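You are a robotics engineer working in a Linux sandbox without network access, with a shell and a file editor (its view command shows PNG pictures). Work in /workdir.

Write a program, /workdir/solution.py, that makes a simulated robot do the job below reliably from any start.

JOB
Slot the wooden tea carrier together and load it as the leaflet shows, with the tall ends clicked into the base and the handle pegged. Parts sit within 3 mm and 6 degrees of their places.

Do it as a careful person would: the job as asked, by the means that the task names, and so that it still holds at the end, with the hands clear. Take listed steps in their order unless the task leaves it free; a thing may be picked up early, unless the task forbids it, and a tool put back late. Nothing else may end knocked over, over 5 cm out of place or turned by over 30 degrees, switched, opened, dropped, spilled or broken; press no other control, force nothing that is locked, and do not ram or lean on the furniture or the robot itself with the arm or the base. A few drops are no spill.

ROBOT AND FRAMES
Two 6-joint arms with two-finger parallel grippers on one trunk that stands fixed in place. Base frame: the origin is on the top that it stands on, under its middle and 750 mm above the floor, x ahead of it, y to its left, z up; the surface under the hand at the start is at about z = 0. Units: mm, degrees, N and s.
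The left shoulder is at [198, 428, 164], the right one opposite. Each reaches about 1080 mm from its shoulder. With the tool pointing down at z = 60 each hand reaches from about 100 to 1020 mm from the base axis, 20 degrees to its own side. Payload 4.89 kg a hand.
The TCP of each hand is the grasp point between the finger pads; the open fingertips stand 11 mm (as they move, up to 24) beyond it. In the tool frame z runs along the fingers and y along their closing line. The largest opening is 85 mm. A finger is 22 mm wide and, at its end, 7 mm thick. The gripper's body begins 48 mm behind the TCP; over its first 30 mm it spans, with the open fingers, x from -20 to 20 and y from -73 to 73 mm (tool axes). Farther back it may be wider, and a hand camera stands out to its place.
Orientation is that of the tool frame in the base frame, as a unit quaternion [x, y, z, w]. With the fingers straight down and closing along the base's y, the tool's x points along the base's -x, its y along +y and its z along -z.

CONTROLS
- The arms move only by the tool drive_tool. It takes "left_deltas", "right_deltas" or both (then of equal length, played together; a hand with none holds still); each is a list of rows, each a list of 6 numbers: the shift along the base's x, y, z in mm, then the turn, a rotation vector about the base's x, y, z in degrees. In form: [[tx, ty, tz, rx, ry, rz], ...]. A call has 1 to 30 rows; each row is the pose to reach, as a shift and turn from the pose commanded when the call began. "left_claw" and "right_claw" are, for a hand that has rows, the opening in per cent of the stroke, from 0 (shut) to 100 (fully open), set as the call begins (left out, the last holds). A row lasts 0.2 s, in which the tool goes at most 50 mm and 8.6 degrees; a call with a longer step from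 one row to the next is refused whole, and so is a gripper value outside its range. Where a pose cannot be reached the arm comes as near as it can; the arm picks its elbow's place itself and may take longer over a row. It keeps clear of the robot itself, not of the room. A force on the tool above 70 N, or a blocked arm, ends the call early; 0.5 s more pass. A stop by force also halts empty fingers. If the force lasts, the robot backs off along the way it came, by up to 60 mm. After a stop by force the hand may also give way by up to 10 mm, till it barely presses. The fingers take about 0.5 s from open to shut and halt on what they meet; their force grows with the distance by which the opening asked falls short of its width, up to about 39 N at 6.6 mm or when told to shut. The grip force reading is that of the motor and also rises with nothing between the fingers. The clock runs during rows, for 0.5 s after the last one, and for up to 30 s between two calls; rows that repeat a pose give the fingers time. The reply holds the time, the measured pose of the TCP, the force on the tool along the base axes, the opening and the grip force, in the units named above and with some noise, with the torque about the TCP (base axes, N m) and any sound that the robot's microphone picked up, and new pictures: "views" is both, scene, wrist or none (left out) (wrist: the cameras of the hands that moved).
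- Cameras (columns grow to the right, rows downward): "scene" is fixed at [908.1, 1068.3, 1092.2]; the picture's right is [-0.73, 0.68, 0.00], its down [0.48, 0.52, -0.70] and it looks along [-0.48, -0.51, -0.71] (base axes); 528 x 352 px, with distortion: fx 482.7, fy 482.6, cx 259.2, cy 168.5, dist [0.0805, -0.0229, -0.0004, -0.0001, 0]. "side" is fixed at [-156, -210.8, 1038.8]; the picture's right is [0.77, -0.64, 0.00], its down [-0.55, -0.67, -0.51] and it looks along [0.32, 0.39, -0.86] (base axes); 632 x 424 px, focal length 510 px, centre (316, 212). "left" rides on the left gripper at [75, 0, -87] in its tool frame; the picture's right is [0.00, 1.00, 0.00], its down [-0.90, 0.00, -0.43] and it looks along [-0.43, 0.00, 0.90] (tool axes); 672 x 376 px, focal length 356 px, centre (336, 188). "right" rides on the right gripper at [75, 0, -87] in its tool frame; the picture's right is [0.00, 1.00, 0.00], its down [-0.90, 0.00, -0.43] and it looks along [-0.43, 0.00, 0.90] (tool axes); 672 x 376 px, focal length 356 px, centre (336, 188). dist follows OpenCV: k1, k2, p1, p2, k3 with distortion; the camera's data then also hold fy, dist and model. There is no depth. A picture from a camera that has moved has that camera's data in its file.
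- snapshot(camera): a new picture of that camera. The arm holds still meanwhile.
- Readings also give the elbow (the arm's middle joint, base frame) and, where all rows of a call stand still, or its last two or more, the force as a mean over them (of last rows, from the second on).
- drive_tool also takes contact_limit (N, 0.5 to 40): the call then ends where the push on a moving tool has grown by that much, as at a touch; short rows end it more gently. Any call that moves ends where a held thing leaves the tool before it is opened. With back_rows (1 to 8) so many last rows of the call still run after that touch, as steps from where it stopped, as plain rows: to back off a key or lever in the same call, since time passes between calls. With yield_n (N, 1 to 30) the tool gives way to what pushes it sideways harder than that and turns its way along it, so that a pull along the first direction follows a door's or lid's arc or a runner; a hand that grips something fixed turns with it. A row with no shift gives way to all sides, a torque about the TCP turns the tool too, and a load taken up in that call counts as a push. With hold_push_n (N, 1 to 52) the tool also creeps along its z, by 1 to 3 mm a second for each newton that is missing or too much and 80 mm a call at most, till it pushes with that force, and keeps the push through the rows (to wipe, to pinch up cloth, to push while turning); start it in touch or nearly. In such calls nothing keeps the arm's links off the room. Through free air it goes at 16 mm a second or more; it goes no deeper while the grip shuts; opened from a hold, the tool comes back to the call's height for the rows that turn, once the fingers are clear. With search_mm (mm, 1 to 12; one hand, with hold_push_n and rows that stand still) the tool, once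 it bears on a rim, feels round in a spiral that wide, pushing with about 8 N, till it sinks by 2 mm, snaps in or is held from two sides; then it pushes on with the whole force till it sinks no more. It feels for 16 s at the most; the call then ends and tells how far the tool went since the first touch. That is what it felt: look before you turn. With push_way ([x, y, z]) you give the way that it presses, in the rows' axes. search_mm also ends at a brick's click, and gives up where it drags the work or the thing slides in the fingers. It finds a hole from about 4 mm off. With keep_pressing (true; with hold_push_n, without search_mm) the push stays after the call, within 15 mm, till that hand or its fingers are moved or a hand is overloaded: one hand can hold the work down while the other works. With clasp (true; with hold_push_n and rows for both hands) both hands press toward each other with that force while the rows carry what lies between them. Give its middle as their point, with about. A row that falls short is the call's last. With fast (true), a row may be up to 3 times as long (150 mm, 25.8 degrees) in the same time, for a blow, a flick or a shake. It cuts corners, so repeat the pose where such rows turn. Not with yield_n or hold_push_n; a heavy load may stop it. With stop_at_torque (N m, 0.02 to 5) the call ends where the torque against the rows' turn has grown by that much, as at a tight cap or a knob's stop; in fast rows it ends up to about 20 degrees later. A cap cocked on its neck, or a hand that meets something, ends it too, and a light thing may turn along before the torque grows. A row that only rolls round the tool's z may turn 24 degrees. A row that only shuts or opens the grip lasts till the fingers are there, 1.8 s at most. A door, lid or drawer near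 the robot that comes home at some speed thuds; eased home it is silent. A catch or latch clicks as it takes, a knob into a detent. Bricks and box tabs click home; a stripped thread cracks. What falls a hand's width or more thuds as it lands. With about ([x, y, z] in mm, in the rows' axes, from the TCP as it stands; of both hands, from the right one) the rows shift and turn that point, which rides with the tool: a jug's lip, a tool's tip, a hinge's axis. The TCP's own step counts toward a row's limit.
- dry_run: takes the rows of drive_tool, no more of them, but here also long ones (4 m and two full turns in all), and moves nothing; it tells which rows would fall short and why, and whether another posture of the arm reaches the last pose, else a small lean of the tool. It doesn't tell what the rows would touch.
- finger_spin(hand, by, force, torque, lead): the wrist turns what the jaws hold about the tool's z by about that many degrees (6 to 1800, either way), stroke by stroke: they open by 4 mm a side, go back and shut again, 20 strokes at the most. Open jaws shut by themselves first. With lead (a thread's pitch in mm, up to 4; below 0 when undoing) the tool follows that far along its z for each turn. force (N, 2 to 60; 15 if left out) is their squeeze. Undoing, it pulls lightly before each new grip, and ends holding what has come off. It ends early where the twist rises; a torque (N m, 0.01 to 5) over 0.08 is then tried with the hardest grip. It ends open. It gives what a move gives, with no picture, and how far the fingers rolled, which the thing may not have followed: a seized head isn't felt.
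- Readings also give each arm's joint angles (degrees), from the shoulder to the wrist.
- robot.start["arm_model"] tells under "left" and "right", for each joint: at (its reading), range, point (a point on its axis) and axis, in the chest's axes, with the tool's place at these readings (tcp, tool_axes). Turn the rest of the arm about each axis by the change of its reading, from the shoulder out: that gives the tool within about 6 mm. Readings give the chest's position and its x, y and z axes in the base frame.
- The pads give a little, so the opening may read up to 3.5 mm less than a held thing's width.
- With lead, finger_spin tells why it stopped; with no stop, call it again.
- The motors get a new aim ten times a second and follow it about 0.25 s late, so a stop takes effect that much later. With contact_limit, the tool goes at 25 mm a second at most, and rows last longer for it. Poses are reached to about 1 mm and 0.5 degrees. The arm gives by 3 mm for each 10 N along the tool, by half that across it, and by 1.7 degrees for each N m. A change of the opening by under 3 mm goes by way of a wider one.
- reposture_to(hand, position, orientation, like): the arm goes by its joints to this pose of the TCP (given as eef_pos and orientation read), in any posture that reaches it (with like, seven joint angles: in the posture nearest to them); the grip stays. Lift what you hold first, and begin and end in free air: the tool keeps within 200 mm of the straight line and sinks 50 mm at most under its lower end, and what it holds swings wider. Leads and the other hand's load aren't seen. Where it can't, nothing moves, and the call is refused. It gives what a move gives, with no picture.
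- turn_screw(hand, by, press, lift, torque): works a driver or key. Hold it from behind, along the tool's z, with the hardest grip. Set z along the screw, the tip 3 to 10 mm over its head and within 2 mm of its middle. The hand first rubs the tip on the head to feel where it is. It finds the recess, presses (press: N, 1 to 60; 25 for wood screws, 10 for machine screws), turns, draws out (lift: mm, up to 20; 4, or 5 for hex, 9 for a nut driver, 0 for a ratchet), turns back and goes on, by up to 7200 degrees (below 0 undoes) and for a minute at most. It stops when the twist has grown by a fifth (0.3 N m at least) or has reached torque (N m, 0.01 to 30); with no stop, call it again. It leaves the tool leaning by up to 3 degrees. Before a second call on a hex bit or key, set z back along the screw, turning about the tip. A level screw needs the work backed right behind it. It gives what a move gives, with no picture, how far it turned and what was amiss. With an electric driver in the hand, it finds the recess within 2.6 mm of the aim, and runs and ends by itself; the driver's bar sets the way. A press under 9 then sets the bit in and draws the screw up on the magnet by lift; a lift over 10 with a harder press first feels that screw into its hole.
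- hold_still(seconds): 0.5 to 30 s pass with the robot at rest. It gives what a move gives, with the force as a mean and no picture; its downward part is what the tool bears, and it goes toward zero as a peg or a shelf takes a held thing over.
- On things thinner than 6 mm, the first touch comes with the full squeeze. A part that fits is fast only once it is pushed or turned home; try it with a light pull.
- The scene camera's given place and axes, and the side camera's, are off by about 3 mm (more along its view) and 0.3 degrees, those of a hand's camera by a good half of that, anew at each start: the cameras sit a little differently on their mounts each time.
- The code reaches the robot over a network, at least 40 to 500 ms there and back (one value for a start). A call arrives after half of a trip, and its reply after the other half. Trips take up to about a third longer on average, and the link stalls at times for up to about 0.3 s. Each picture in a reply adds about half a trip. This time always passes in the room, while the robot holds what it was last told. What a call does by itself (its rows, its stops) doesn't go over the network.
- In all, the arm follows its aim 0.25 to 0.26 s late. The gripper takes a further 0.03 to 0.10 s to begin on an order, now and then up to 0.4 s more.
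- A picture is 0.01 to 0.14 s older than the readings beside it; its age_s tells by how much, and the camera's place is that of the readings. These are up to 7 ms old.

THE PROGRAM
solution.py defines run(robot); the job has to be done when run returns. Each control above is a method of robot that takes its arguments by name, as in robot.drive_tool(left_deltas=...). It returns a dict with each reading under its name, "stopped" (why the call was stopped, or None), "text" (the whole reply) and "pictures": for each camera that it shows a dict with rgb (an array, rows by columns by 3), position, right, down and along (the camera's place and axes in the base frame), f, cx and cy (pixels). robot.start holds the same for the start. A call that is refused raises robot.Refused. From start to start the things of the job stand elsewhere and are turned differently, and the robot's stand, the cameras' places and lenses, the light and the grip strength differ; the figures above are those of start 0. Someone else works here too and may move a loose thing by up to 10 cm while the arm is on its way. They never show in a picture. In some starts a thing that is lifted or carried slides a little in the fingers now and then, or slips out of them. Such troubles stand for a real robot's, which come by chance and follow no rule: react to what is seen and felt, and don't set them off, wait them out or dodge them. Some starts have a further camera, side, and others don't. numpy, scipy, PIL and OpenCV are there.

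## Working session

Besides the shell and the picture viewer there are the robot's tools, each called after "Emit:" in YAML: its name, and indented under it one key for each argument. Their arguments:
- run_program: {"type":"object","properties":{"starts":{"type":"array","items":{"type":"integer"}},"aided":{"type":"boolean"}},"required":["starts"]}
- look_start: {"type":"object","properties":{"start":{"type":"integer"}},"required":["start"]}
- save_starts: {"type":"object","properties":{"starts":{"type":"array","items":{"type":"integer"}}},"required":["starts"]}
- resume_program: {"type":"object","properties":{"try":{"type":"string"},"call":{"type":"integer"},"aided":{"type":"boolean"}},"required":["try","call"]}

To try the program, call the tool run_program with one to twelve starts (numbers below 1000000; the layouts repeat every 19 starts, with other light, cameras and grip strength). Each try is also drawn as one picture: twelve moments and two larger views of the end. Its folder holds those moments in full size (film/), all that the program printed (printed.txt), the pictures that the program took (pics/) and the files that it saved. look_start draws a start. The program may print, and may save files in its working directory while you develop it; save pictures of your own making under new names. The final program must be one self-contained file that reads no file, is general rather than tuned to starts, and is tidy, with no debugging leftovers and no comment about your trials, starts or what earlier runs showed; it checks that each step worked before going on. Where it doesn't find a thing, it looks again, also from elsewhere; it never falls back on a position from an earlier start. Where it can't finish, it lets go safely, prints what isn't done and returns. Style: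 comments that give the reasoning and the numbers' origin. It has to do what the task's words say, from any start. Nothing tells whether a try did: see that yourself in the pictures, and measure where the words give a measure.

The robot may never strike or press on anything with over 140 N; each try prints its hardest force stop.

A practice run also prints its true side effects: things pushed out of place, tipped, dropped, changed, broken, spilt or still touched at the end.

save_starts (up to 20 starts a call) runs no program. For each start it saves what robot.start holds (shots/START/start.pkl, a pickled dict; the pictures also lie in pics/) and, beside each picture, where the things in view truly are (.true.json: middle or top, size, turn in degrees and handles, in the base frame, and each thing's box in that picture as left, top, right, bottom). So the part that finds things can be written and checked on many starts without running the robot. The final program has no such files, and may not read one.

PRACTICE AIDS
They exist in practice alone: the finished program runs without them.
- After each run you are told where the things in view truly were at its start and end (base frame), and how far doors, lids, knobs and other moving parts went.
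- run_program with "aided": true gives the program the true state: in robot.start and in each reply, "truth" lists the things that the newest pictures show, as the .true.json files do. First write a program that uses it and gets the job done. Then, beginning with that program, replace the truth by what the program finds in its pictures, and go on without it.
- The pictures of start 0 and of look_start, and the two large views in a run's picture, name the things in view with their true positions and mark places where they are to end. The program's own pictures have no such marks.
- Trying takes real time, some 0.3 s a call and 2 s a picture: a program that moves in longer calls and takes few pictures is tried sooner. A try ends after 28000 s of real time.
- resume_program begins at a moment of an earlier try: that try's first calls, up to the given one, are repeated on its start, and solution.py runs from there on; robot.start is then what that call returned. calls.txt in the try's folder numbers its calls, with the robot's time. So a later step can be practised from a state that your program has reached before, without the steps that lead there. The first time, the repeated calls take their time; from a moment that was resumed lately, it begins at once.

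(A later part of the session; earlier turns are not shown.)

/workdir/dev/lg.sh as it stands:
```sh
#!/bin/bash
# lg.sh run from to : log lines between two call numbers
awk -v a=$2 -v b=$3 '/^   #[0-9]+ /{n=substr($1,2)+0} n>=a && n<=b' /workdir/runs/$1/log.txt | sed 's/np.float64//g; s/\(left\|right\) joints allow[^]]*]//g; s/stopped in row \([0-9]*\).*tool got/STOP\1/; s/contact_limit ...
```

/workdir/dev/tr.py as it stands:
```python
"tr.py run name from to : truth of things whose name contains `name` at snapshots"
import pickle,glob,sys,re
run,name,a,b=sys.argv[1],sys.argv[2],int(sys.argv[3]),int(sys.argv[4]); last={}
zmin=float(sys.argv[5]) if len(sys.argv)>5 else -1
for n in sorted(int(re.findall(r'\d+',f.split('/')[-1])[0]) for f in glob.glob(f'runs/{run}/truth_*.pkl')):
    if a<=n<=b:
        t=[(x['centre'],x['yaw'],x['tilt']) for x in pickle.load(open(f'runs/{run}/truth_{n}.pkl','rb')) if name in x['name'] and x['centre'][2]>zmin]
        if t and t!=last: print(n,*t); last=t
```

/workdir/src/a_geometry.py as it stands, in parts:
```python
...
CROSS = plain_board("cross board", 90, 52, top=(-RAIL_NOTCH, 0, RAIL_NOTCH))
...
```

Emit:
run_program:
  starts: [19,20,21,22,23,24,25,26,28,31]
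  aided: true

```text
start 19: the program ran to its end; ended at 891 s after 436 calls; force stops 0; side effects: carrier handle is still touched; picture: runs/027_start19/film.png
truly, at the start (base frame, mm): grooved base middle [302.0, 192.0, 9.0], turned -91.0 degrees; cross board middle [357.0, 466.0, 31.0], turned -101.0 degrees; cross board middle [350.0, 427.0, 31.0], turned -101.0 degrees; centre board middle [400.0, -144.0, 26.0], turned -91.0 degrees; side rail middle [440.0, -145.0, 26.0], turned -91.0 degrees; side rail middle [480.0, -146.0, 26.0], turned -91.0 degrees; handle bar middle [335.0, 623.0, 31.0], turned 0.0 degrees; locking peg middle [192.0, 395.0, 25.0], turned 162.0 degrees; locking peg middle [148.0, 664.0, 25.0], turned -89.0 degrees; flowered tea cup middle [62.0, 114.0, 34.0], turned 114.0 degrees; flowered tea cup middle [150.0, -116.0, 34.0], turned 163.0 degrees; flowered tea cup middle [103.0, 213.0, 34.0], turned 177.0 degrees; flowered tea cup middle [290.0, -8.0, 34.0], turned 3.0 degrees; steel creamer middle [177.0, -272.0, 37.0], turned -113.0 degrees; blue sugar pot middle [311.0, -220.0, 29.0], turned 146.0 degrees; blue pot lid middle [70.0, 561.0, 14.0], turned -144.0 degrees
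truly, at the end (base frame, mm): grooved base middle [302.0, 190.0, 9.0], turned -90.0 degrees; cross board middle [302.0, 228.0, 34.0], turned -90.0 degrees; cross board middle [303.0, 152.0, 34.0], turned -90.0 degrees; centre board middle [302.0, 190.0, 39.0], turned -90.0 degrees; side rail middle [228.0, 191.0, 39.0], turned -90.0 degrees; side rail middle [377.0, 191.0, 39.0], turned -90.0 degrees; handle bar middle [296.0, -97.0, 176.0], turned -92.0 degrees; locking peg middle [192.0, 395.0, 25.0], turned 162.0 degrees; locking peg middle [148.0, 664.0, 25.0], turned -89.0 degrees; flowered tea cup middle [62.0, 114.0, 34.0], turned 114.0 degrees; flowered tea cup middle [150.0, -116.0, 34.0], turned 163.0 degrees; flowered tea cup middle [103.0, 213.0, 34.0], turned 177.0 degrees; flowered tea cup middle [290.0, -8.0, 34.0], turned 3.0 degrees; steel creamer middle [177.0, -272.0, 37.0], turned -113.0 degrees; blue sugar pot middle [311.0, -220.0, 29.0], turned 146.0 degrees; blue pot lid middle [70.0, 561.0, 14.0], turned -144.0 degrees
#435 Trouble: the handle bar does not go into its place as it is held.
#436 Trouble: there is no room to put the handle bar down.
#436 Trouble: there is no room to put the handle bar down.
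#436 Trouble: there is no room to put the handle bar down.
#436 Trouble: there is no room to put the handle bar down.
#436 Trouble: there is no room to put the handle bar down.
#436 Trouble: there is no room to put the handle bar down.
#436 Trouble: there is no room to put the handle bar down.
#436 Trouble: there is no room to put the handle bar down.
#436 Trouble: there is no room to put the handle bar down.
#436 Trouble: there is no room to put the handle bar down.
#436 Giving up: there is no room to put the handle bar down.
#436 Trouble: there is no room to put the handle bar down.
#436 Trouble: there is no room to put the handle bar down.
#436 Trouble: there is no room to put the handle bar down.
#436 Trouble: there is no room to put the handle bar down.
#436 Not done: handle bar not in its place, peg not in its place, peg not in its place, cup not in its place, cup not in its place, cup not in its place, cup not in its place, sugar pot not in its place, creamer not in its place, lid not in its place.

start 20: the program ran to its end; ended at 900 s after 437 calls; force stops 0; side effects: none; picture: runs/027_start20/film.png
truly, at the start (base frame, mm): grooved base middle [304.0, -84.0, 9.0], turned -89.0 degrees; cross board middle [304.0, 176.0, 31.0], turned -96.0 degrees; cross board middle [300.0, 136.0, 31.0], turned -96.0 degrees; centre board middle [376.0, -382.0, 26.0], turned -93.0 degrees; side rail middle [416.0, -384.0, 26.0], turned -93.0 degrees; side rail middle [456.0, -386.0, 26.0], turned -93.0 degrees; handle bar middle [405.0, 323.0, 31.0], turned 2.0 degrees; locking peg middle [97.0, 280.0, 25.0], turned 148.0 degrees; locking peg middle [483.0, 101.0, 25.0], turned 111.0 degrees; flowered tea cup middle [226.0, -330.0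, 34.0], turned -170.0 degrees; flowered tea cup middle [123.0, -259.0, 34.0], turned 112.0 degrees; flowered tea cup middle [455.0, -109.0, 34.0], turned 154.0 degrees; flowered tea cup middle [550.0, -402.0, 34.0], turned 60.0 degrees; steel creamer middle [135.0, -84.0, 37.0], turned -62.0 degrees; blue sugar pot middle [183.0, -529.0, 29.0], turned -85.0 degrees; blue pot lid middle [19.0, 125.0, 14.0], turned -91.0 degrees
truly, at the end (base frame, mm): grooved base middle [303.0, -86.0, 9.0], turned -89.0 degrees; cross board middle [303.0, -125.0, 34.0], turned -89.0 degrees; cross board middle [302.0, -48.0, 34.0], turned -89.0 degrees; centre board middle [303.0, -86.0, 39.0], turned -89.0 degrees; side rail middle [229.0, -88.0, 39.0], turned -89.0 degrees; side rail middle [377.0, -85.0, 39.0], turned -89.0 degrees; handle bar middle [320.0, 540.0, 7.0], turned 135.0 degrees; locking peg middle [97.0, 280.0, 25.0], turned 148.0 degrees; locking peg middle [483.0, 101.0, 25.0], turned 111.0 degrees; flowered tea cup middle [226.0, -330.0, 34.0], turned -170.0 degrees; flowered tea cup middle [123.0, -259.0, 34.0], turned 112.0 degrees; flowered tea cup middle [455.0, -109.0, 34.0], turned 154.0 degrees; flowered tea cup middle [550.0, -402.0, 34.0], turned 60.0 degrees; steel creamer middle [135.0, -84.0, 37.0], turned -62.0 degrees; blue sugar pot middle [183.0, -529.0, 29.0], turned -85.0 degrees; blue pot lid middle [19.0, 125.0, 14.0], turned -91.0 degrees
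#255 Trouble: the base is not where it was.
#260 Trouble: the base is not where it was.
#292 Trouble: the base is not where it was.
#296 Trouble: the base is not where it was.
#327 Trouble: the base is not where it was.
#332 Trouble: the base is not where it was.
#358 Trouble: the base is not where it was.
#362 Trouble: the base is not where it was.
#389 Trouble: the base is not where it was.
#393 Trouble: the base is not where it was.
#424 Trouble: the base is not where it was.
#424 Giving up: the base is not where it was.
#437 Not done: handle bar not in its place, peg not in its place, peg not in its place, cup not in its place, cup not in its place, cup not in its place, cup not in its place, sugar pot not in its place, creamer not in its place, lid not in its place.

start 21: the program ran to its end; ended at 485 s after 268 calls; force stops 0; side effects: carrier handle is still touched; picture: runs/027_start21/film.png
truly, at the start (base frame, mm): grooved base middle [323.0, 100.0, 9.0], turned -25.0 degrees; cross board middle [355.0, 372.0, 31.0], turned -89.0 degrees; cross board middle [356.0, 332.0, 31.0], turned -89.0 degrees; centre board middle [373.0, -220.0, 26.0], turned -88.0 degrees; side rail middle [413.0, -218.0, 26.0], turned -88.0 degrees; side rail middle [452.0, -217.0, 26.0], turned -88.0 degrees; handle bar middle [330.0, 555.0, 31.0], turned 10.0 degrees; locking peg middle [163.0, 320.0, 25.0], turned 167.0 degrees; locking peg middle [496.0, 349.0, 25.0], turned -51.0 degrees; flowered tea cup middle [96.0, -75.0, 34.0], turned -42.0 degrees; flowered tea cup middle [102.0, 130.0, 34.0], turned -59.0 degrees; flowered tea cup middle [224.0, -170.0, 34.0], turned -85.0 degrees; flowered tea cup middle [582.0, -254.0, 34.0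], turned 132.0 degrees; steel creamer middle [-21.0, -222.0, 37.0], turned -143.0 degrees; blue sugar pot middle [201.0, -333.0, 29.0], turned 59.0 degrees; blue pot lid middle [14.0, 253.0, 14.0], turned 159.0 degrees
truly, at the end (base frame, mm): grooved base middle [321.0, 99.0, 9.0], turned -25.0 degrees; cross board middle [286.0, 115.0, 34.0], turned -25.0 degrees; cross board middle [355.0, 82.0, 34.0], turned -25.0 degrees; centre board middle [321.0, 98.0, 39.0], turned -25.0 degrees; side rail middle [289.0, 32.0, 39.0], turned -25.0 degrees; side rail middle [353.0, 165.0, 39.0], turned -25.0 degrees; handle bar middle [434.0, 153.0, 387.0], turned -149.0 degrees; locking peg middle [163.0, 320.0, 25.0], turned 167.0 degrees; locking peg middle [496.0, 349.0, 25.0], turned -51.0 degrees; flowered tea cup middle [96.0, -75.0, 34.0], turned -42.0 degrees; flowered tea cup middle [102.0, 130.0, 34.0], turned -59.0 degrees; flowered tea cup middle [224.0, -170.0, 34.0], turned -85.0 degrees; flowered tea cup middle [582.0, -254.0, 34.0], turned 132.0 degrees; steel creamer middle [-21.0, -222.0, 37.0], turned -143.0 degrees; blue sugar pot middle [201.0, -333.0, 29.0], turned 59.0 degrees; blue pot lid middle [14.0, 253.0, 14.0], turned 159.0 degrees
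#261 Trouble: the base is not where it was.
#266 Trouble: the base is not where it was.
#268 Trouble: there is no room to put the handle bar down.
#268 Trouble: there is no room to put the handle bar down.
#268 Trouble: there is no room to put the handle bar down.
#268 Trouble: there is no room to put the handle bar down.
#268 Trouble: there is no room to put the handle bar down.
#268 Trouble: there is no room to put the handle bar down.
#268 Trouble: there is no room to put the handle bar down.
#268 Trouble: there is no room to put the handle bar down.
#268 Trouble: there is no room to put the handle bar down.
#268 Giving up: there is no room to put the handle bar down.
#268 Trouble: there is no room to put the handle bar down.
#268 Trouble: there is no room to put the handle bar down.
#268 Trouble: there is no room to put the handle bar down.
#268 Trouble: there is no room to put the handle bar down.
#268 Not done: handle bar not in its place, peg not in its place, peg not in its place, cup not in its place, cup not in its place, cup not in its place, cup not in its place, sugar pot not in its place, creamer not in its place, lid not in its place.

start 22: the program ran to its end; ended at 1152 s after 502 calls; force stops 0; side effects: none; picture: runs/027_start22/film.png
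truly, at the start (base frame, mm): grooved base middle [314.0, 90.0, 9.0], turned -88.0 degrees; cross board middle [358.0, 371.0, 31.0], turned -79.0 degrees; cross board middle [365.0, 332.0, 31.0], turned -79.0 degrees; centre board middle [397.0, -207.0, 26.0], turned -86.0 degrees; side rail middle [437.0, -204.0, 26.0], turned -86.0 degrees; side rail middle [477.0, -201.0, 26.0], turned -86.0 degrees; handle bar middle [429.0, 524.0, 31.0], turned -1.0 degrees; locking peg middle [85.0, 258.0, 25.0], turned 144.0 degrees; locking peg middle [251.0, 613.0, 25.0], turned 105.0 degrees; flowered tea cup middle [223.0, -93.0, 34.0], turned -89.0 degrees; flowered tea cup middle [151.0, 20.0, 34.0], turned -177.0 degrees; flowered tea cup middle [306.0, -295.0, 34.0], turned -7.0 degrees; flowered tea cup middle [89.0, -113.0, 34.0], turned -20.0 degrees; steel creamer middle [275.0, -176.0, 37.0], turned -162.0 degrees; blue sugar pot middle [206.0, -280.0, 29.0], turned 157.0 degrees; blue pot lid middle [126.0, 195.0, 14.0], turned 56.0 degrees
truly, at the end (base frame, mm): grooved base middle [315.0, 92.0, 9.0], turned -87.0 degrees; cross board middle [317.0, 54.0, 34.0], turned 93.0 degrees; cross board middle [314.0, 130.0, 34.0], turned 93.0 degrees; centre board middle [316.0, 92.0, 39.0], turned -88.0 degrees; side rail middle [242.0, 89.0, 39.0], turned -87.0 degrees; side rail middle [389.0, 95.0, 39.0], turned -87.0 degrees; handle bar middle [241.0, -500.0, 7.0], turned -135.0 degrees; locking peg middle [85.0, 258.0, 25.0], turned 144.0 degrees; locking peg middle [251.0, 613.0, 25.0], turned 105.0 degrees; flowered tea cup middle [223.0, -93.0, 34.0], turned -89.0 degrees; flowered tea cup middle [151.0, 20.0, 34.0], turned -177.0 degrees; flowered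 tea cup middle [306.0, -295.0, 34.0], turned -7.0 degrees; flowered tea cup middle [89.0, -113.0, 34.0], turned -20.0 degrees; steel creamer middle [275.0, -176.0, 37.0], turned -162.0 degrees; blue sugar pot middle [206.0, -280.0, 29.0], turned 157.0 degrees; blue pot lid middle [126.0, 195.0, 14.0], turned 56.0 degrees
#264 Trouble: the base is not where it was.
#268 Trouble: the base is not where it was.
#299 Trouble: the base is not where it was.
#329 Trouble: a base is nowhere to be seen.
#356 Trouble: a base is nowhere to be seen.
#361 Trouble: the base is not where it was.
#395 Trouble: the base is not where it was.
#421 Trouble: a base is nowhere to be seen.
#426 Trouble: the base is not where it was.
#462 Trouble: the base is not where it was.
#491 Trouble: a base is nowhere to be seen.
#491 Giving up: a base is nowhere to be seen.
#502 Not done: handle bar not in its place, peg not in its place, peg not in its place, cup not in its place, cup not in its place, cup not in its place, cup not in its place, sugar pot not in its place, creamer not in its place, lid not in its place.

start 23: the program ran to its end; ended at 761 s after 390 calls; force stops 0; side effects: none; picture: runs/027_start23/film.png
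truly, at the start (base frame, mm): grooved base middle [326.0, 105.0, 9.0], turned -77.0 degrees; cross board middle [337.0, 386.0, 31.0], turned -91.0 degrees; cross board middle [336.0, 346.0, 31.0], turned -91.0 degrees; centre board middle [380.0, -205.0, 26.0], turned -90.0 degrees; side rail middle [420.0, -205.0, 26.0], turned -90.0 degrees; side rail middle [460.0, -205.0, 26.0], turned -90.0 degrees; handle bar middle [299.0, 561.0, 31.0], turned -8.0 degrees; locking peg middle [526.0, 339.0, 25.0], turned -69.0 degrees; locking peg middle [130.0, 168.0, 25.0], turned -147.0 degrees; flowered tea cup middle [177.0, -163.0, 34.0], turned 167.0 degrees; flowered tea cup middle [89.0, 80.0, 34.0], turned 112.0 degrees; flowered tea cup middle [272.0, -168.0, 34.0], turned 19.0 degrees; flowered tea cup middle [261.0, -402.0, 34.0], turned 49.0 degrees; steel creamer middle [177.0, -312.0, 37.0], turned -79.0 degrees; blue sugar pot middle [566.0, -257.0, 29.0], turned 58.0 degrees; blue pot lid middle [15.0, 267.0, 14.0], turned -133.0 degrees
truly, at the end (base frame, mm): grooved base middle [326.0, 106.0, 9.0], turned -77.0 degrees; cross board middle [335.0, 69.0, 34.0], turned -77.0 degrees; cross board middle [317.0, 143.0, 34.0], turned -77.0 degrees; centre board middle [326.0, 106.0, 39.0], turned -77.0 degrees; side rail middle [254.0, 89.0, 39.0], turned -77.0 degrees; side rail middle [398.0, 123.0, 39.0], turned -77.0 degrees; handle bar middle [479.0, -532.0, 7.0], turned 45.0 degrees; locking peg middle [526.0, 339.0, 25.0], turned -69.0 degrees; locking peg middle [130.0, 168.0, 25.0], turned -147.0 degrees; flowered tea cup middle [177.0, -163.0, 34.0], turned 167.0 degrees; flowered tea cup middle [89.0, 80.0, 34.0], turned 112.0 degrees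; flowered tea cup middle [272.0, -168.0, 34.0], turned 19.0 degrees; flowered tea cup middle [261.0, -402.0, 34.0], turned 49.0 degrees; steel creamer middle [177.0, -312.0, 37.0], turned -79.0 degrees; blue sugar pot middle [566.0, -257.0, 29.0], turned 58.0 degrees; blue pot lid middle [15.0, 267.0, 14.0], turned -133.0 degrees
#262 Trouble: the base is not where it was.
#267 Trouble: the base is not where it was.
#297 Trouble: the base is not where it was.
#301 Trouble: the base is not where it was.
#331 Trouble: the base is not where it was.
#336 Trouble: the base is not where it was.
#357 Trouble: the handle bar is not where it was.
#364 Trouble: the handle bar is not where it was.
#371 Trouble: the handle bar is not where it was.
#384 Trouble: the fingers shut to 0 mm on the handle bar, not to 18.
#389 Trouble: the handle bar is not where it was.
#389 Giving up: the handle bar is not where it was.
#390 Not done: handle bar not in its place, peg not in its place, peg not in its place, cup not in its place, cup not in its place, cup not in its place, cup not in its place, sugar pot not in its place, creamer not in its place, lid not in its place.

start 24: the program crashed; ended at 288 s after 143 calls; force stops 0; side effects: none; picture: runs/027_start24/film.png
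truly, at the start (base frame, mm): grooved base middle [341.0, -7.0, 9.0], turned 83.0 degrees; cross board middle [368.0, 271.0, 31.0], turned -101.0 degrees; cross board middle [360.0, 232.0, 31.0], turned -101.0 degrees; centre board middle [347.0, -313.0, 26.0], turned -86.0 degrees; side rail middle [387.0, -310.0, 26.0], turned -86.0 degrees; side rail middle [427.0, -307.0, 26.0], turned -86.0 degrees; handle bar middle [350.0, 450.0, 31.0], turned 10.0 degrees; locking peg middle [221.0, 275.0, 25.0], turned -125.0 degrees; locking peg middle [134.0, 231.0, 25.0], turned 142.0 degrees; flowered tea cup middle [108.0, -188.0, 34.0], turned 53.0 degrees; flowered tea cup middle [227.0, -320.0, 34.0], turned 66.0 degrees; flowered tea cup middle [107.0, -99.0, 34.0], turned 82.0 degrees; flowered tea cup middle [242.0, -430.0, 34.0], turned -131.0 degrees; steel creamer middle [586.0, -328.0, 37.0], turned 82.0 degrees; blue sugar pot middle [112.0, -301.0, 29.0], turned 178.0 degrees; blue pot lid middle [111.0, 83.0, 14.0], turned -76.0 degrees
truly, at the end (base frame, mm): grooved base middle [340.0, -7.0, 9.0], turned 82.0 degrees; cross board middle [322.0, -44.0, 22.0], turned -92.0 degrees; cross board middle [346.0, 30.0, 34.0], turned -98.0 degrees; centre board middle [347.0, -313.0, 26.0], turned -86.0 degrees; side rail middle [387.0, -310.0, 26.0], turned -86.0 degrees; side rail middle [427.0, -307.0, 26.0], turned -86.0 degrees; handle bar middle [350.0, 450.0, 31.0], turned 10.0 degrees; locking peg middle [221.0, 275.0, 25.0], turned -125.0 degrees; locking peg middle [134.0, 231.0, 25.0], turned 142.0 degrees; flowered tea cup middle [108.0, -188.0, 34.0], turned 53.0 degrees; flowered tea cup middle [227.0, -320.0, 34.0], turned 66.0 degrees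; flowered tea cup middle [107.0, -99.0, 34.0], turned 82.0 degrees; flowered tea cup middle [242.0, -430.0, 34.0], turned -131.0 degrees; steel creamer middle [586.0, -328.0, 37.0], turned 82.0 degrees; blue sugar pot middle [112.0, -301.0, 29.0], turned 178.0 degrees; blue pot lid middle [111.0, 83.0, 14.0], turned -76.0 degrees
#142 Trouble: the cross board slipped out of the right hand.
#143 Not done: cross board not in its place, centre board not in its place, side rail not in its place, side rail not in its place, handle bar not in its place, peg not in its place, peg not in its place, cup not in its place, cup not in its place, cup not in its place, cup not in its place, sugar pot not in its place, creamer not in its place, lid not in its place.
Traceback (most recent call last):
  File "solution.py", line 2607, in run
    try: _run(robot)
         ~~~~^^^^^^^
  File "solution.py", line 2481, in run
    job.work()
    ~~~~~~~~^^
  File "solution.py", line 2444, in work
    self.step()
    ~~~~~~~~~^^
  File "solution.py", line 2538, in <lambda>
    f = getattr(cls, name); setattr(cls, name, lambda *a, **k: g(f, *a, **k))
                                                               ~^^^^^^^^^^^^
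  File "solution.py", line 2542, in _
    Counting.it.job = s; save_state(s); log(f'== step at #{s.rig.robot.n} real {time.time() - s.rig.robot.t0:.0f}s cpu {time.process_time():.0f}s'); return f(s)
                                                                                                                                                            ~^^^
  File "solution.py", line 2282, in step
    self.eyes.find_again(self.lost[0])
    ~~~~~~~~~~~~~~~~~~~~^^^^^^^^^^^^^^
  File "solution.py", line 1620, in find_again
    kit = next(kit for kit in KITS if kit.shape is first.shape)
StopIteration

start 25: the program ran to its end; ended at 144 s after 53 calls; force stops 0; side effects: none; picture: runs/027_start25/film.png
truly, at the start (base frame, mm): grooved base middle [377.0, -11.0, 9.0], turned 88.0 degrees; cross board middle [371.0, 278.0, 31.0], turned -82.0 degrees; cross board middle [376.0, 239.0, 31.0], turned -82.0 degrees; centre board middle [338.0, -327.0, 26.0], turned -90.0 degrees; side rail middle [378.0, -327.0, 26.0], turned -90.0 degrees; side rail middle [418.0, -327.0, 26.0], turned -90.0 degrees; handle bar middle [325.0, 420.0, 31.0], turned 0.0 degrees; locking peg middle [168.0, 48.0, 25.0], turned -142.0 degrees; locking peg middle [410.0, 492.0, 25.0], turned 170.0 degrees; flowered tea cup middle [9.0, -257.0, 34.0], turned -106.0 degrees; flowered tea cup middle [68.0, -140.0, 34.0], turned -42.0 degrees; flowered tea cup middle [203.0, -69.0, 34.0], turned -94.0 degrees; flowered tea cup middle [236.0, -261.0, 34.0], turned -142.0 degrees; steel creamer middle [126.0, -278.0, 37.0], turned 73.0 degrees; blue sugar pot middle [228.0, -536.0, 29.0], turned 155.0 degrees; tall end board middle [365.0, 318.0, 72.0], turned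 -82.0 degrees
truly, at the end (base frame, mm): grooved base middle [377.0, -11.0, 9.0], turned 88.0 degrees; cross board middle [371.0, 278.0, 31.0], turned -82.0 degrees; cross board middle [376.0, 239.0, 31.0], turned -82.0 degrees; centre board middle [338.0, -327.0, 26.0], turned -90.0 degrees; side rail middle [378.0, -327.0, 26.0], turned -90.0 degrees; side rail middle [418.0, -327.0, 26.0], turned -90.0 degrees; handle bar middle [325.0, 420.0, 31.0], turned 0.0 degrees; locking peg middle [168.0, 48.0, 25.0], turned -142.0 degrees; locking peg middle [410.0, 492.0, 25.0], turned 170.0 degrees; flowered tea cup middle [9.0, -257.0, 34.0], turned -106.0 degrees; flowered tea cup middle [68.0, -140.0, 34.0], turned -42.0 degrees; flowered tea cup middle [203.0, -69.0, 34.0], turned -94.0 degrees; flowered tea cup middle [236.0, -261.0, 34.0], turned -142.0 degrees; steel creamer middle [126.0, -278.0, 37.0], turned 73.0 degrees; blue sugar pot middle [228.0, -536.0, 29.0], turned 155.0 degrees; tall end board middle [365.0, 318.0, 72.0], turned -82.0 degrees
#53 Giving up: a peg is nowhere to be seen.
#53 Not done: tall end not in its place, tall end not in its place, cross board not in its place, cross board not in its place, centre board not in its place, side rail not in its place, side rail not in its place, handle bar not in its place, peg not in its place, peg not in its place, cup not in its place, cup not in its place, cup not in its place, cup not in its place, sugar pot not in its place, creamer not in its place, lid not in its place.

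start 26: the program ran to its end; ended at 1760 s after 942 calls; force stops 0; side effects: none; picture: runs/027_start26/film.png
truly, at the start (base frame, mm): grooved base middle [295.0, 186.0, 9.0], turned -91.0 degrees; cross board middle [322.0, 469.0, 31.0], turned -99.0 degrees; cross board middle [315.0, 430.0, 31.0], turned -99.0 degrees; centre board middle [392.0, -115.0, 26.0], turned -90.0 degrees; side rail middle [432.0, -115.0, 26.0], turned -90.0 degrees; side rail middle [472.0, -115.0, 26.0], turned -90.0 degrees; handle bar middle [317.0, 616.0, 31.0], turned 0.0 degrees; locking peg middle [256.0, 724.0, 25.0], turned -50.0 degrees; locking peg middle [434.0, 662.0, 25.0], turned -23.0 degrees; flowered tea cup middle [115.0, 134.0, 34.0], turned -180.0 degrees; flowered tea cup middle [460.0, 95.0, 34.0], turned -8.0 degrees; flowered tea cup middle [450.0, 208.0, 34.0], turned -117.0 degrees; flowered tea cup middle [258.0, -10.0, 34.0], turned -118.0 degrees; steel creamer middle [116.0, -202.0, 37.0], turned 141.0 degrees; blue sugar pot middle [311.0, -228.0, 29.0], turned -29.0 degrees; blue pot lid middle [144.0, 256.0, 14.0], turned 98.0 degrees
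truly, at the end (base frame, mm): grooved base middle [297.0, 185.0, 9.0], turned -91.0 degrees; cross board middle [298.0, 224.0, 34.0], turned -91.0 degrees; cross board middle [296.0, 148.0, 34.0], turned -91.0 degrees; centre board middle [297.0, 186.0, 39.0], turned -91.0 degrees; side rail middle [223.0, 187.0, 39.0], turned -91.0 degrees; side rail middle [371.0, 184.0, 39.0], turned -91.0 degrees; handle bar middle [297.0, 186.0, 122.0], turned -91.0 degrees; locking peg middle [300.0, 316.0, 130.0], turned -156.0 degrees; locking peg middle [295.0, 56.0, 130.0], turned -39.0 degrees; flowered tea cup middle [259.0, 110.0, 52.0], turned -137.0 degrees; flowered tea cup middle [333.0, 109.0, 52.0], turned -27.0 degrees; flowered tea cup middle [336.0, 261.0, 52.0], turned -179.0 degrees; flowered tea cup middle [262.0, 261.0, 52.0], turned -47.0 degrees; steel creamer middle [260.0, 186.0, 55.0], turned -90.0 degrees; blue sugar pot middle [335.0, 185.0, 47.0], turned -60.0 degrees; blue pot lid middle [335.0, 186.0, 83.0], turned 157.0 degrees
#531 Trouble: the cup slipped out of the left hand.
#598 mend sugar pot 1.08
#688 Trouble: the lid is not seen in its place.
#714 Trouble: a lid is nowhere to be seen.
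#738 Trouble: a lid is nowhere to be seen.
#762 Trouble: a lid is nowhere to be seen.
#788 Trouble: a lid is nowhere to be seen.
#812 Trouble: a lid is nowhere to be seen.
#838 Trouble: a lid is nowhere to be seen.
#862 Trouble: a lid is nowhere to be seen.
#886 Trouble: a lid is nowhere to be seen.
#914 Trouble: a lid is nowhere to be seen.
#942 Trouble: a lid is nowhere to be seen.
#942 Giving up: a lid is nowhere to be seen.
#942 Not done: lid not in its place.

start 28: the program ran to its end; ended at 1992 s after 1099 calls; force stops 0; side effects: none; picture: runs/027_start28/film.png
truly, at the start (base frame, mm): grooved base middle [293.0, 81.0, 9.0], turned -6.0 degrees; cross board middle [381.0, 387.0, 31.0], turned -91.0 degrees; cross board middle [380.0, 347.0, 31.0], turned -91.0 degrees; centre board middle [372.0, -206.0, 26.0], turned -95.0 degrees; side rail middle [412.0, -209.0, 26.0], turned -95.0 degrees; side rail middle [451.0, -213.0, 26.0], turned -95.0 degrees; handle bar middle [340.0, 527.0, 31.0], turned -1.0 degrees; locking peg middle [166.0, 220.0, 25.0], turned -71.0 degrees; locking peg middle [473.0, 575.0, 25.0], turned 99.0 degrees; flowered tea cup middle [194.0, -100.0, 34.0], turned 99.0 degrees; flowered tea cup middle [137.0, -236.0, 34.0], turned 69.0 degrees; flowered tea cup middle [291.0, -123.0, 34.0], turned -4.0 degrees; flowered tea cup middle [638.0, -206.0, 34.0], turned -180.0 degrees; steel creamer middle [232.0, -230.0, 37.0], turned 176.0 degrees; blue sugar pot middle [225.0, -318.0, 29.0], turned -85.0 degrees; blue pot lid middle [79.0, 228.0, 14.0], turned -24.0 degrees
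truly, at the end (base frame, mm): grooved base middle [293.0, 81.0, 9.0], turned -6.0 degrees; cross board middle [330.0, 77.0, 34.0], turned 174.0 degrees; cross board middle [255.0, 85.0, 34.0], turned 174.0 degrees; centre board middle [293.0, 82.0, 39.0], turned -6.0 degrees; side rail middle [285.0, 8.0, 39.0], turned -6.0 degrees; side rail middle [301.0, 155.0, 39.0], turned -6.0 degrees; handle bar middle [293.0, 81.0, 122.0], turned 174.0 degrees; locking peg middle [423.0, 69.0, 130.0], turned -152.0 degrees; locking peg middle [164.0, 94.0, 130.0], turned 48.0 degrees; flowered tea cup middle [214.0, 52.0, 52.0], turned 100.0 degrees; flowered tea cup middle [373.0, 110.0, 52.0], turned 30.0 degrees; flowered tea cup middle [362.0, 38.0, 52.0], turned 46.0 degrees; flowered tea cup middle [221.0, 126.0, 52.0], turned -98.0 degrees; steel creamer middle [289.0, 45.0, 55.0], turned -7.0 degrees; blue sugar pot middle [297.0, 119.0, 47.0], turned -44.0 degrees; blue pot lid middle [298.0, 120.0, 83.0], turned -46.0 degrees
#272 Trouble: the base is not where it was.
#276 Trouble: the base is not where it was.
#313 Trouble: the base is not where it was.
#317 Trouble: no free way for the left hand to [-126.  127.  190.].
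#357 Trouble: the handle bar does not go into its place as it is held.
#616 mend cup 0.62
#635 mend cup 0.64
#654 mend cup 0.68
#854 Trouble: the lid is not seen in its place.
#878 Trouble: a lid is nowhere to be seen.
#902 Trouble: a lid is nowhere to be seen.
#926 Trouble: a lid is nowhere to be seen.
#950 Trouble: a lid is nowhere to be seen.
#974 Trouble: a lid is nowhere to be seen.
#998 Trouble: a lid is nowhere to be seen.
#1022 Trouble: a lid is nowhere to be seen.
#1046 Trouble: a lid is nowhere to be seen.
#1075 Trouble: a lid is nowhere to be seen.
#1099 Trouble: a lid is nowhere to be seen.
#1099 Giving up: a lid is nowhere to be seen.
#1099 Not done: lid not in its place.

start 31: the program ran to its end; ended at 809 s after 431 calls; force stops 0; side effects: none; picture: runs/027_start31/film.png
truly, at the start (base frame, mm): grooved base middle [350.0, 216.0, 9.0], turned 96.0 degrees; cross board middle [345.0, 475.0, 31.0], turned -90.0 degrees; cross board middle [345.0, 435.0, 31.0], turned -90.0 degrees; centre board middle [379.0, -133.0, 26.0], turned -91.0 degrees; side rail middle [419.0, -134.0, 26.0], turned -91.0 degrees; side rail middle [459.0, -135.0, 26.0], turned -91.0 degrees; handle bar middle [279.0, 637.0, 31.0], turned -4.0 degrees; locking peg middle [181.0, 333.0, 25.0], turned -102.0 degrees; locking peg middle [468.0, 549.0, 25.0], turned -80.0 degrees; flowered tea cup middle [109.0, 284.0, 34.0], turned -128.0 degrees; flowered tea cup middle [125.0, -98.0, 34.0], turned -12.0 degrees; flowered tea cup middle [189.0, 179.0, 34.0], turned -177.0 degrees; flowered tea cup middle [165.0, 66.0, 34.0], turned -132.0 degrees; steel creamer middle [78.0, -194.0, 37.0], turned 29.0 degrees; blue sugar pot middle [278.0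, -104.0, 29.0], turned 85.0 degrees; blue pot lid middle [61.0, 160.0, 14.0], turned -44.0 degrees
truly, at the end (base frame, mm): grooved base middle [350.0, 216.0, 9.0], turned 96.0 degrees; cross board middle [353.0, 178.0, 34.0], turned -84.0 degrees; cross board middle [345.0, 254.0, 34.0], turned -84.0 degrees; centre board middle [349.0, 216.0, 39.0], turned -84.0 degrees; side rail middle [276.0, 208.0, 39.0], turned -84.0 degrees; side rail middle [423.0, 224.0, 39.0], turned -84.0 degrees; handle bar middle [341.0, -480.0, 7.0], turned 90.0 degrees; locking peg middle [181.0, 333.0, 25.0], turned -102.0 degrees; locking peg middle [468.0, 549.0, 25.0], turned -80.0 degrees; flowered tea cup middle [109.0, 284.0, 34.0], turned -128.0 degrees; flowered tea cup middle [125.0, -98.0, 34.0], turned -12.0 degrees; flowered tea cup middle [189.0, 179.0, 34.0], turned -177.0 degrees; flowered tea cup middle [165.0, 66.0, 34.0], turned -132.0 degrees; steel creamer middle [78.0, -194.0, 37.0], turned 29.0 degrees; blue sugar pot middle [278.0, -104.0, 29.0], turned 85.0 degrees; blue pot lid middle [61.0, 160.0, 14.0], turned -44.0 degrees
#253 Trouble: the base is not where it was.
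#257 Trouble: the base is not where it was.
#287 Trouble: the base is not where it was.
#292 Trouble: the base is not where it was.
#318 Trouble: the base is not where it was.
#323 Trouble: the base is not where it was.
#351 Trouble: the base is not where it was.
#356 Trouble: the base is not where it was.
#386 Trouble: the base is not where it was.
#390 Trouble: the base is not where it was.
#418 Trouble: the base is not where it was.
#418 Giving up: the base is not where it was.
#431 Not done: handle bar not in its place, peg not in its place, peg not in its place, cup not in its place, cup not in its place, cup not in its place, cup not in its place, sugar pot not in its place, creamer not in its place, lid not in its place.
```

```bash
cd /workdir; cat k1_a.txt
dev/lg.sh 027_start20 244 262 190; grep "== end" runs/027*/log.txt
```

```text
14 43s calls 269 rows 2005 pics 106 tal:r tal:l cro:l cro:l cen:r sid:r sid:r han:l peg:r peg:r15 cup:r15 cup:r15 cup:r15 cup:r sug:r15 cre:l lid:l15
15 130s calls 264 rows 1864 pics 105 tal:l tal:l cro:l cro:l cen:r sid:r sid:r han:l peg:l peg:r cup:r15 cup:r15 cup:r cup:r15 sug:r15 cre:r30 lid:l
16 45s calls 291 rows 2332 pics 109 tal:r tal:r>[13.  7.  0.] tal:l15 cro:r cro:l15 cen:l sid:l sid:r han:l peg:l peg:r cup:r15 cup:r15 cup:r cup:l15 sug:l15 cre:l lid:l
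17 261s calls 221 rows 1629 pics 85 tal:l tal:l cro:l cro:l cen:r sid:r sid:r han:r peg:r peg:l15 cup:r15 cup:r15 cup:r15 cup:l <<Trouble: no hand can bring the sugar pot to its place.>> <<Trouble: no hand can bring the sugar pot to its place.>> <<Trouble: no hand can bring the sugar pot to its place.>> <<Trouble: no hand can bring the sugar pot to its place.>> <<Giving up: no hand can bring the sugar pot to its place.>> <<Not done: sugar pot not in its place, creamer not in its place, lid not in its place.>>
18 51s calls 268 rows 1935 pics 105 tal:r tal:l cro:l cro:l cen:r sid:r sid:r han:l peg:l peg:r cup:r15 cup:r15 cup:r cup:r sug:r15 cre:r lid:r
 #244 t483 r 6 [265.3 316.1 63.5] F [ 0. -0.1 -0.3] gap 33.7 
 #245 snap right
 confirm handle bar True [-0.1 0.6 0. ] 0.86
 #246 t485 r 2 [268.3 318.6 66. ] F [-0.3 0.1 -0.3] gap 33.7 
 #247 t486 r 2 [266.9 318.2 67.2] F [0. 0. 0.4] gap 33.7 
 #248 t487 r 2 [266.6 318.7 66. ] F [-0.6 -0.5 0.4] gap 33.7 
 #249 t489 r 6 {'cl': 5} [266.4 317.9 44.4] F [-0.3 -0.3 -0.6] gap 33.7 
 #250 t490 r 1 {'right_claw': 0.0} [266.5 318. 44.6] F [-0.6 0. -0.8] gap 17.9 
 grasped at [404. 323.4 24. 2.2 -0. -0. ] hold off [0.6 0. 0.5 0. 0.2 0. ]
 #251 t492 r 4 [267. 318. 64.7] F [-0.6 -1.4 -0.3] gap 17.9 
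 #252 t494 r 5 [266.3 317.8 185.3] F [-0.7 -0.2 -1.7] gap 17.9 
== step at #252 real 501s cpu 37s
 #253 t495 l 1 [140.1 212.3 641.8] F [ 0.7 0.2 -0.7] gap 85.3 
 #254 t498 r 14 [292.4 331.9 186.4] F [-0.5 0.5 -0.8] gap 17.9 
 #255 snap right
 confirm base False [0. 0. 0.] 0.0
>> Trouble: the base is not where it was.
== step at #255 real 508s cpu 39s
 #256 t506 l 23 [370.4 -68.1 412.5] F [0.2 0.4 0.1] gap 85.3 
 #257 snap left
== step at #257 real 517s cpu 41s
 #258 t511 l 13 [237.7 286.5 641.2] F [ 0.5 0.3 -0.1] gap 85.3 
 #259 t512 r 1 [293.7 331.6 186. ] F [-0.8 0. 0. ] gap 17.9 
 #260 snap right
 confirm base False [0. 0. 0.] 0.0
>> Trouble: the base is not where it was.
== step at #260 real 524s cpu 42s
 #261 t518 l 13 [369.9 -68.7 412.8] F [-1.4 -0.2 -0.9] gap 85.3 
 #262 snap left
== step at #262 real 531s cpu 43s
runs/027_start19/log.txt:== end at #436 real 1089s cpu 84s
runs/027_start20/log.txt:== end at #437 real 927s cpu 80s
runs/027_start21/log.txt:== end at #268 real 537s cpu 43s
runs/027_start22/log.txt:== end at #502 real 1403s cpu 234s
runs/027_start23/log.txt:== end at #390 real 761s cpu 64s
runs/027_start24/log.txt:== end at #143 real 308s cpu 29s
runs/027_start25/log.txt:== end at #53 real 186s cpu 41s
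runs/027_start26/log.txt:== end at #942 real 1543s cpu 210s
runs/027_start28/log.txt:== end at #1099 real 1887s cpu 276s
runs/027_start31/log.txt:== end at #431 real 872s cpu 77s
```

```bash
cd /workdir && dev/lg.sh 027_start24 122 143 210; python3 dev/tr.py 027_start24 "cross" 120 143 0 | cut -c1-200; echo; dev/lg.sh 027_start26 521 540 170;  python3 dev/tr.py 027_start26 "cup" 521 540 0 | cut -c1-250
```

```text
 #122 t245 r 12 {'cl': 5} [345.8 30.5 51.2] F [-0.5 0.4 -0.5] gap 8.4 STOP10
 #123 t247 r 5 {'hold_push_n': 8, 'push_way': [0, 0, -1]} [345.9 30.5 51. ] F [-0.7 -1.1 7. ] gap 8.4 
 #124 snap right
 #125 snap left
 measured m125 cross board 2 slip [ 0. -0.1 -0.1 -0. -0.1 0. ] host [-0.1 0. 0.1 -0. ] sup [64 63] goal [ 0.2 -0.3 -0.4 -0.1 -0.1 -0.2] TRUE [37.5 -1. 25. ] tilt 0 yaw 0 mine-true [ 0.3 0.9 -0.4] tilt 0.3
 lower True [ 0.2 -0.3 -0.4 -0.1 -0.1 -0.2]
 #126 t250 r 1 {'right_claw': 18.823529411764707} [346. 30.5 51.1] F [ 0.4 0.7 -0.1] gap 16.1 
 #127 t252 r 6 [345.7 29.9 78. ] F [-0.5 -0.5 0.1] gap 16.1 
 #128 t254 r 5 [346. 30.4 186.4] F [0.2 1.1 0.8] gap 16.1 
>> The cross board is in its place.
== step at #128 real 282s cpu 27s
GRASP cross board [368.2 271.2 5. 168.7 0. 0. ] right grip [ -0. 0. 45. 180. 0. 180.] to base [-38. 0. 8. 90. 0. 0.] drop 0
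 #129 t256 r 1 {'right_claw': 28.235294117647058} [346.2 30.1 186.2] F [ 0.5 -0.8 0.6] gap 23.9 
 #130 t260 l 15 [238.6 287. 642.4] F [-0.8 -1.3 -0.3] gap 85.3 
 #131 t263 r 8 [366.5 271.7 185.6] F [ 0.2 0.2 -0.4] gap 23.9 
 #132 snap right
 confirm end rack True [ 0.1 0. -0. ] 0.84
 #133 t266 r 6 [367.8 271.1 87. ] F [-0.5 1.9 0. ] gap 23.9 
 #134 snap right
 confirm end rack True [0.6 0. 0. ] 0.79
 #135 t268 r 2 [367. 271.4 89.5] F [0.6 0.5 0.3] gap 23.9 
 #136 t271 r 11 {'cl': 5} [367.4 271.8 48.5] F [ 0.1 0.5 -0.4] gap 23.9 
 #137 t272 r 1 {'right_claw': 0.0} [367.6 272.1 48.7] F [0.3 0.4 3. ] gap 8.1 
 grasped at [367.5 271.4 5. 168.7 0. -0.2] hold off [ 0. 0. -0.1 0. -0.1 0. ]
 #138 t274 r 4 [367.2 271.5 68. ] F [ 1. 0.8 -0.8] gap 8.1 
 #139 t276 r 6 [366.8 271.3 206.8] F [-0.4 0. -0.6] gap 8.1 
== step at #139 real 297s cpu 29s
 #140 t279 r 10 [333.8 -45.2 205.4] F [-0.6 -0.2 -0.9] gap 8.1 
 #141 snap right
 confirm base True [-0.2 -0.1 -0. ] 0.71
 #142 t282 r 9 [335. -45.7 72.4] F [ 0. -0.5 0.4] gap 0.0 stopped in row 9 (right hand): the held thing left the tool; the commanded pose is now the measured one
>> Trouble: the cross board slipped out of the right hand.
 #143 t288 r 15 {'cl': 8} [334.8 -45.4 189.8] F [-0.7 0.6 0.7] gap 0.0 
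== step at #143 real 308s cpu 29s
>> Not done: cross board not in its place, centre board not in its place, side rail not in its place, side rail not in its place, handle bar not in its place, peg not in its place, peg not in its place, cup not
== end at #143 real 308s cpu 29s
120 ([368.0, 271.0, 31.0], -101.0, 0) ([346.0, 30.0, 58.0], -98.0, 0)
124 ([368.0, 271.0, 31.0], -101.0, 0) ([346.0, 30.0, 34.0], -98.0, 0)
141 ([335.0, -45.0, 188.0], -98.0, 0) ([346.0, 30.0, 34.0], -98.0, 0)

 #521 t903 l 6 [250.9 -33.6 189.8] F [-0.9 -0.3 0. ] gap 22.2 
 #522 snap left
 confirm cup True [0.2 0.8 0. ] 0.79
 #523 t906 l 6 [252. -33. 99.5] F [-0.8 -0.2 0.3] gap 22.2 
 #524 snap left
 confirm cup True [-0.2 0.3 0. ] 0.76
 #525 t907 l 2 [250.6 -32.8 99.5] F [-0.4 0. -0.6] gap 22.2 
 #526 t908 l 2 [251.4 -32.2 100.6] F [ 0.1 0.2 -0.2] gap 22.2 
 #527 t909 l 2 [251.2 -32.1 99.4] F [-0.3 -0.3 -0.1] gap 22.2 
 #528 t911 l 6 {'cl': 5} [250.9 -31.8 78.3] F [-0.4 -0.3 -0.3] gap 22.2 
 #529 t912 l 1 {'left_claw': 0.0} [250.7 -31.7 78.7] F [-1.8 0.7 1.5] gap 6.1 
 grasped at [257.6 -8.5 0. 0. -0. -0. ] hold off [-0.7 0. 0. 0. 0. 0. ]
 #530 t914 l 4 [250.7 -31.6 99. ] F [-0.4 0.3 0.4] gap 8.3 
 #531 t915 l 6 [251.1 -32.1 114.8] F [-0.8 -0.1 -0.6] gap 0.1 stopped in row 3 (left hand): the held thing left the tool; the commanded pose is now the measured one
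>> Trouble: the cup slipped out of the left hand.
 #532 t918 l 10 {'cl': 8} [252.2 -32.1 189.4] F [ 1.1 -0.4 1.1] gap 0.1 
== step at #532 real 955s cpu 79s
 #533 t921 l 9 [245.6 99.9 414.2] F [-0.3 -0.4 0. ] gap 0.1 
 #534 snap left
== step at #534 real 957s cpu 79s
GRASP cup [254. -0.6 0. -0. -0. -0. ] left grip [ 0. 24.6 79. -0. 0. 180. ] to base [76. 37. 18. 0. 0. 0.] drop 0
 #535 t924 l 1 {'left_claw': 25.88235294117647} [245.7 99.7 413.9] F [-0.4 0.1 0.1] gap 22.2 
 #536 t925 r 1 [ 141.5 -213.1 638.6] F [-0.8 0.1 -1. ] gap 15.9 
 #537 t927 l 9 [247.7 -23.2 189.3] F [-0.3 -1.3 -0.5] gap 22.2 
 #538 snap left
 confirm cup True [-0.1 1.3 -0. ] 0.84
 #539 t930 l 6 [248.7 -23. 100.1] F [ 0.5 0.1 -0.4] gap 22.2 
 #540 snap left
 confirm cup True [0.1 0.4 0. ] 0.76
522 ([259.0, 110.0, 52.0], -137.0, 0) ([332.0, 109.0, 52.0], -27.0, 0) ([336.0, 261.0, 52.0], -179.0, 0) ([258.0, -10.0, 34.0], -118.0, 0)
534 ([259.0, 110.0, 52.0], -137.0, 0) ([332.0, 109.0, 52.0], -27.0, 0) ([336.0, 261.0, 52.0], -179.0, 0) ([255.0, 0.0, 34.0], -64.0, 0)
```

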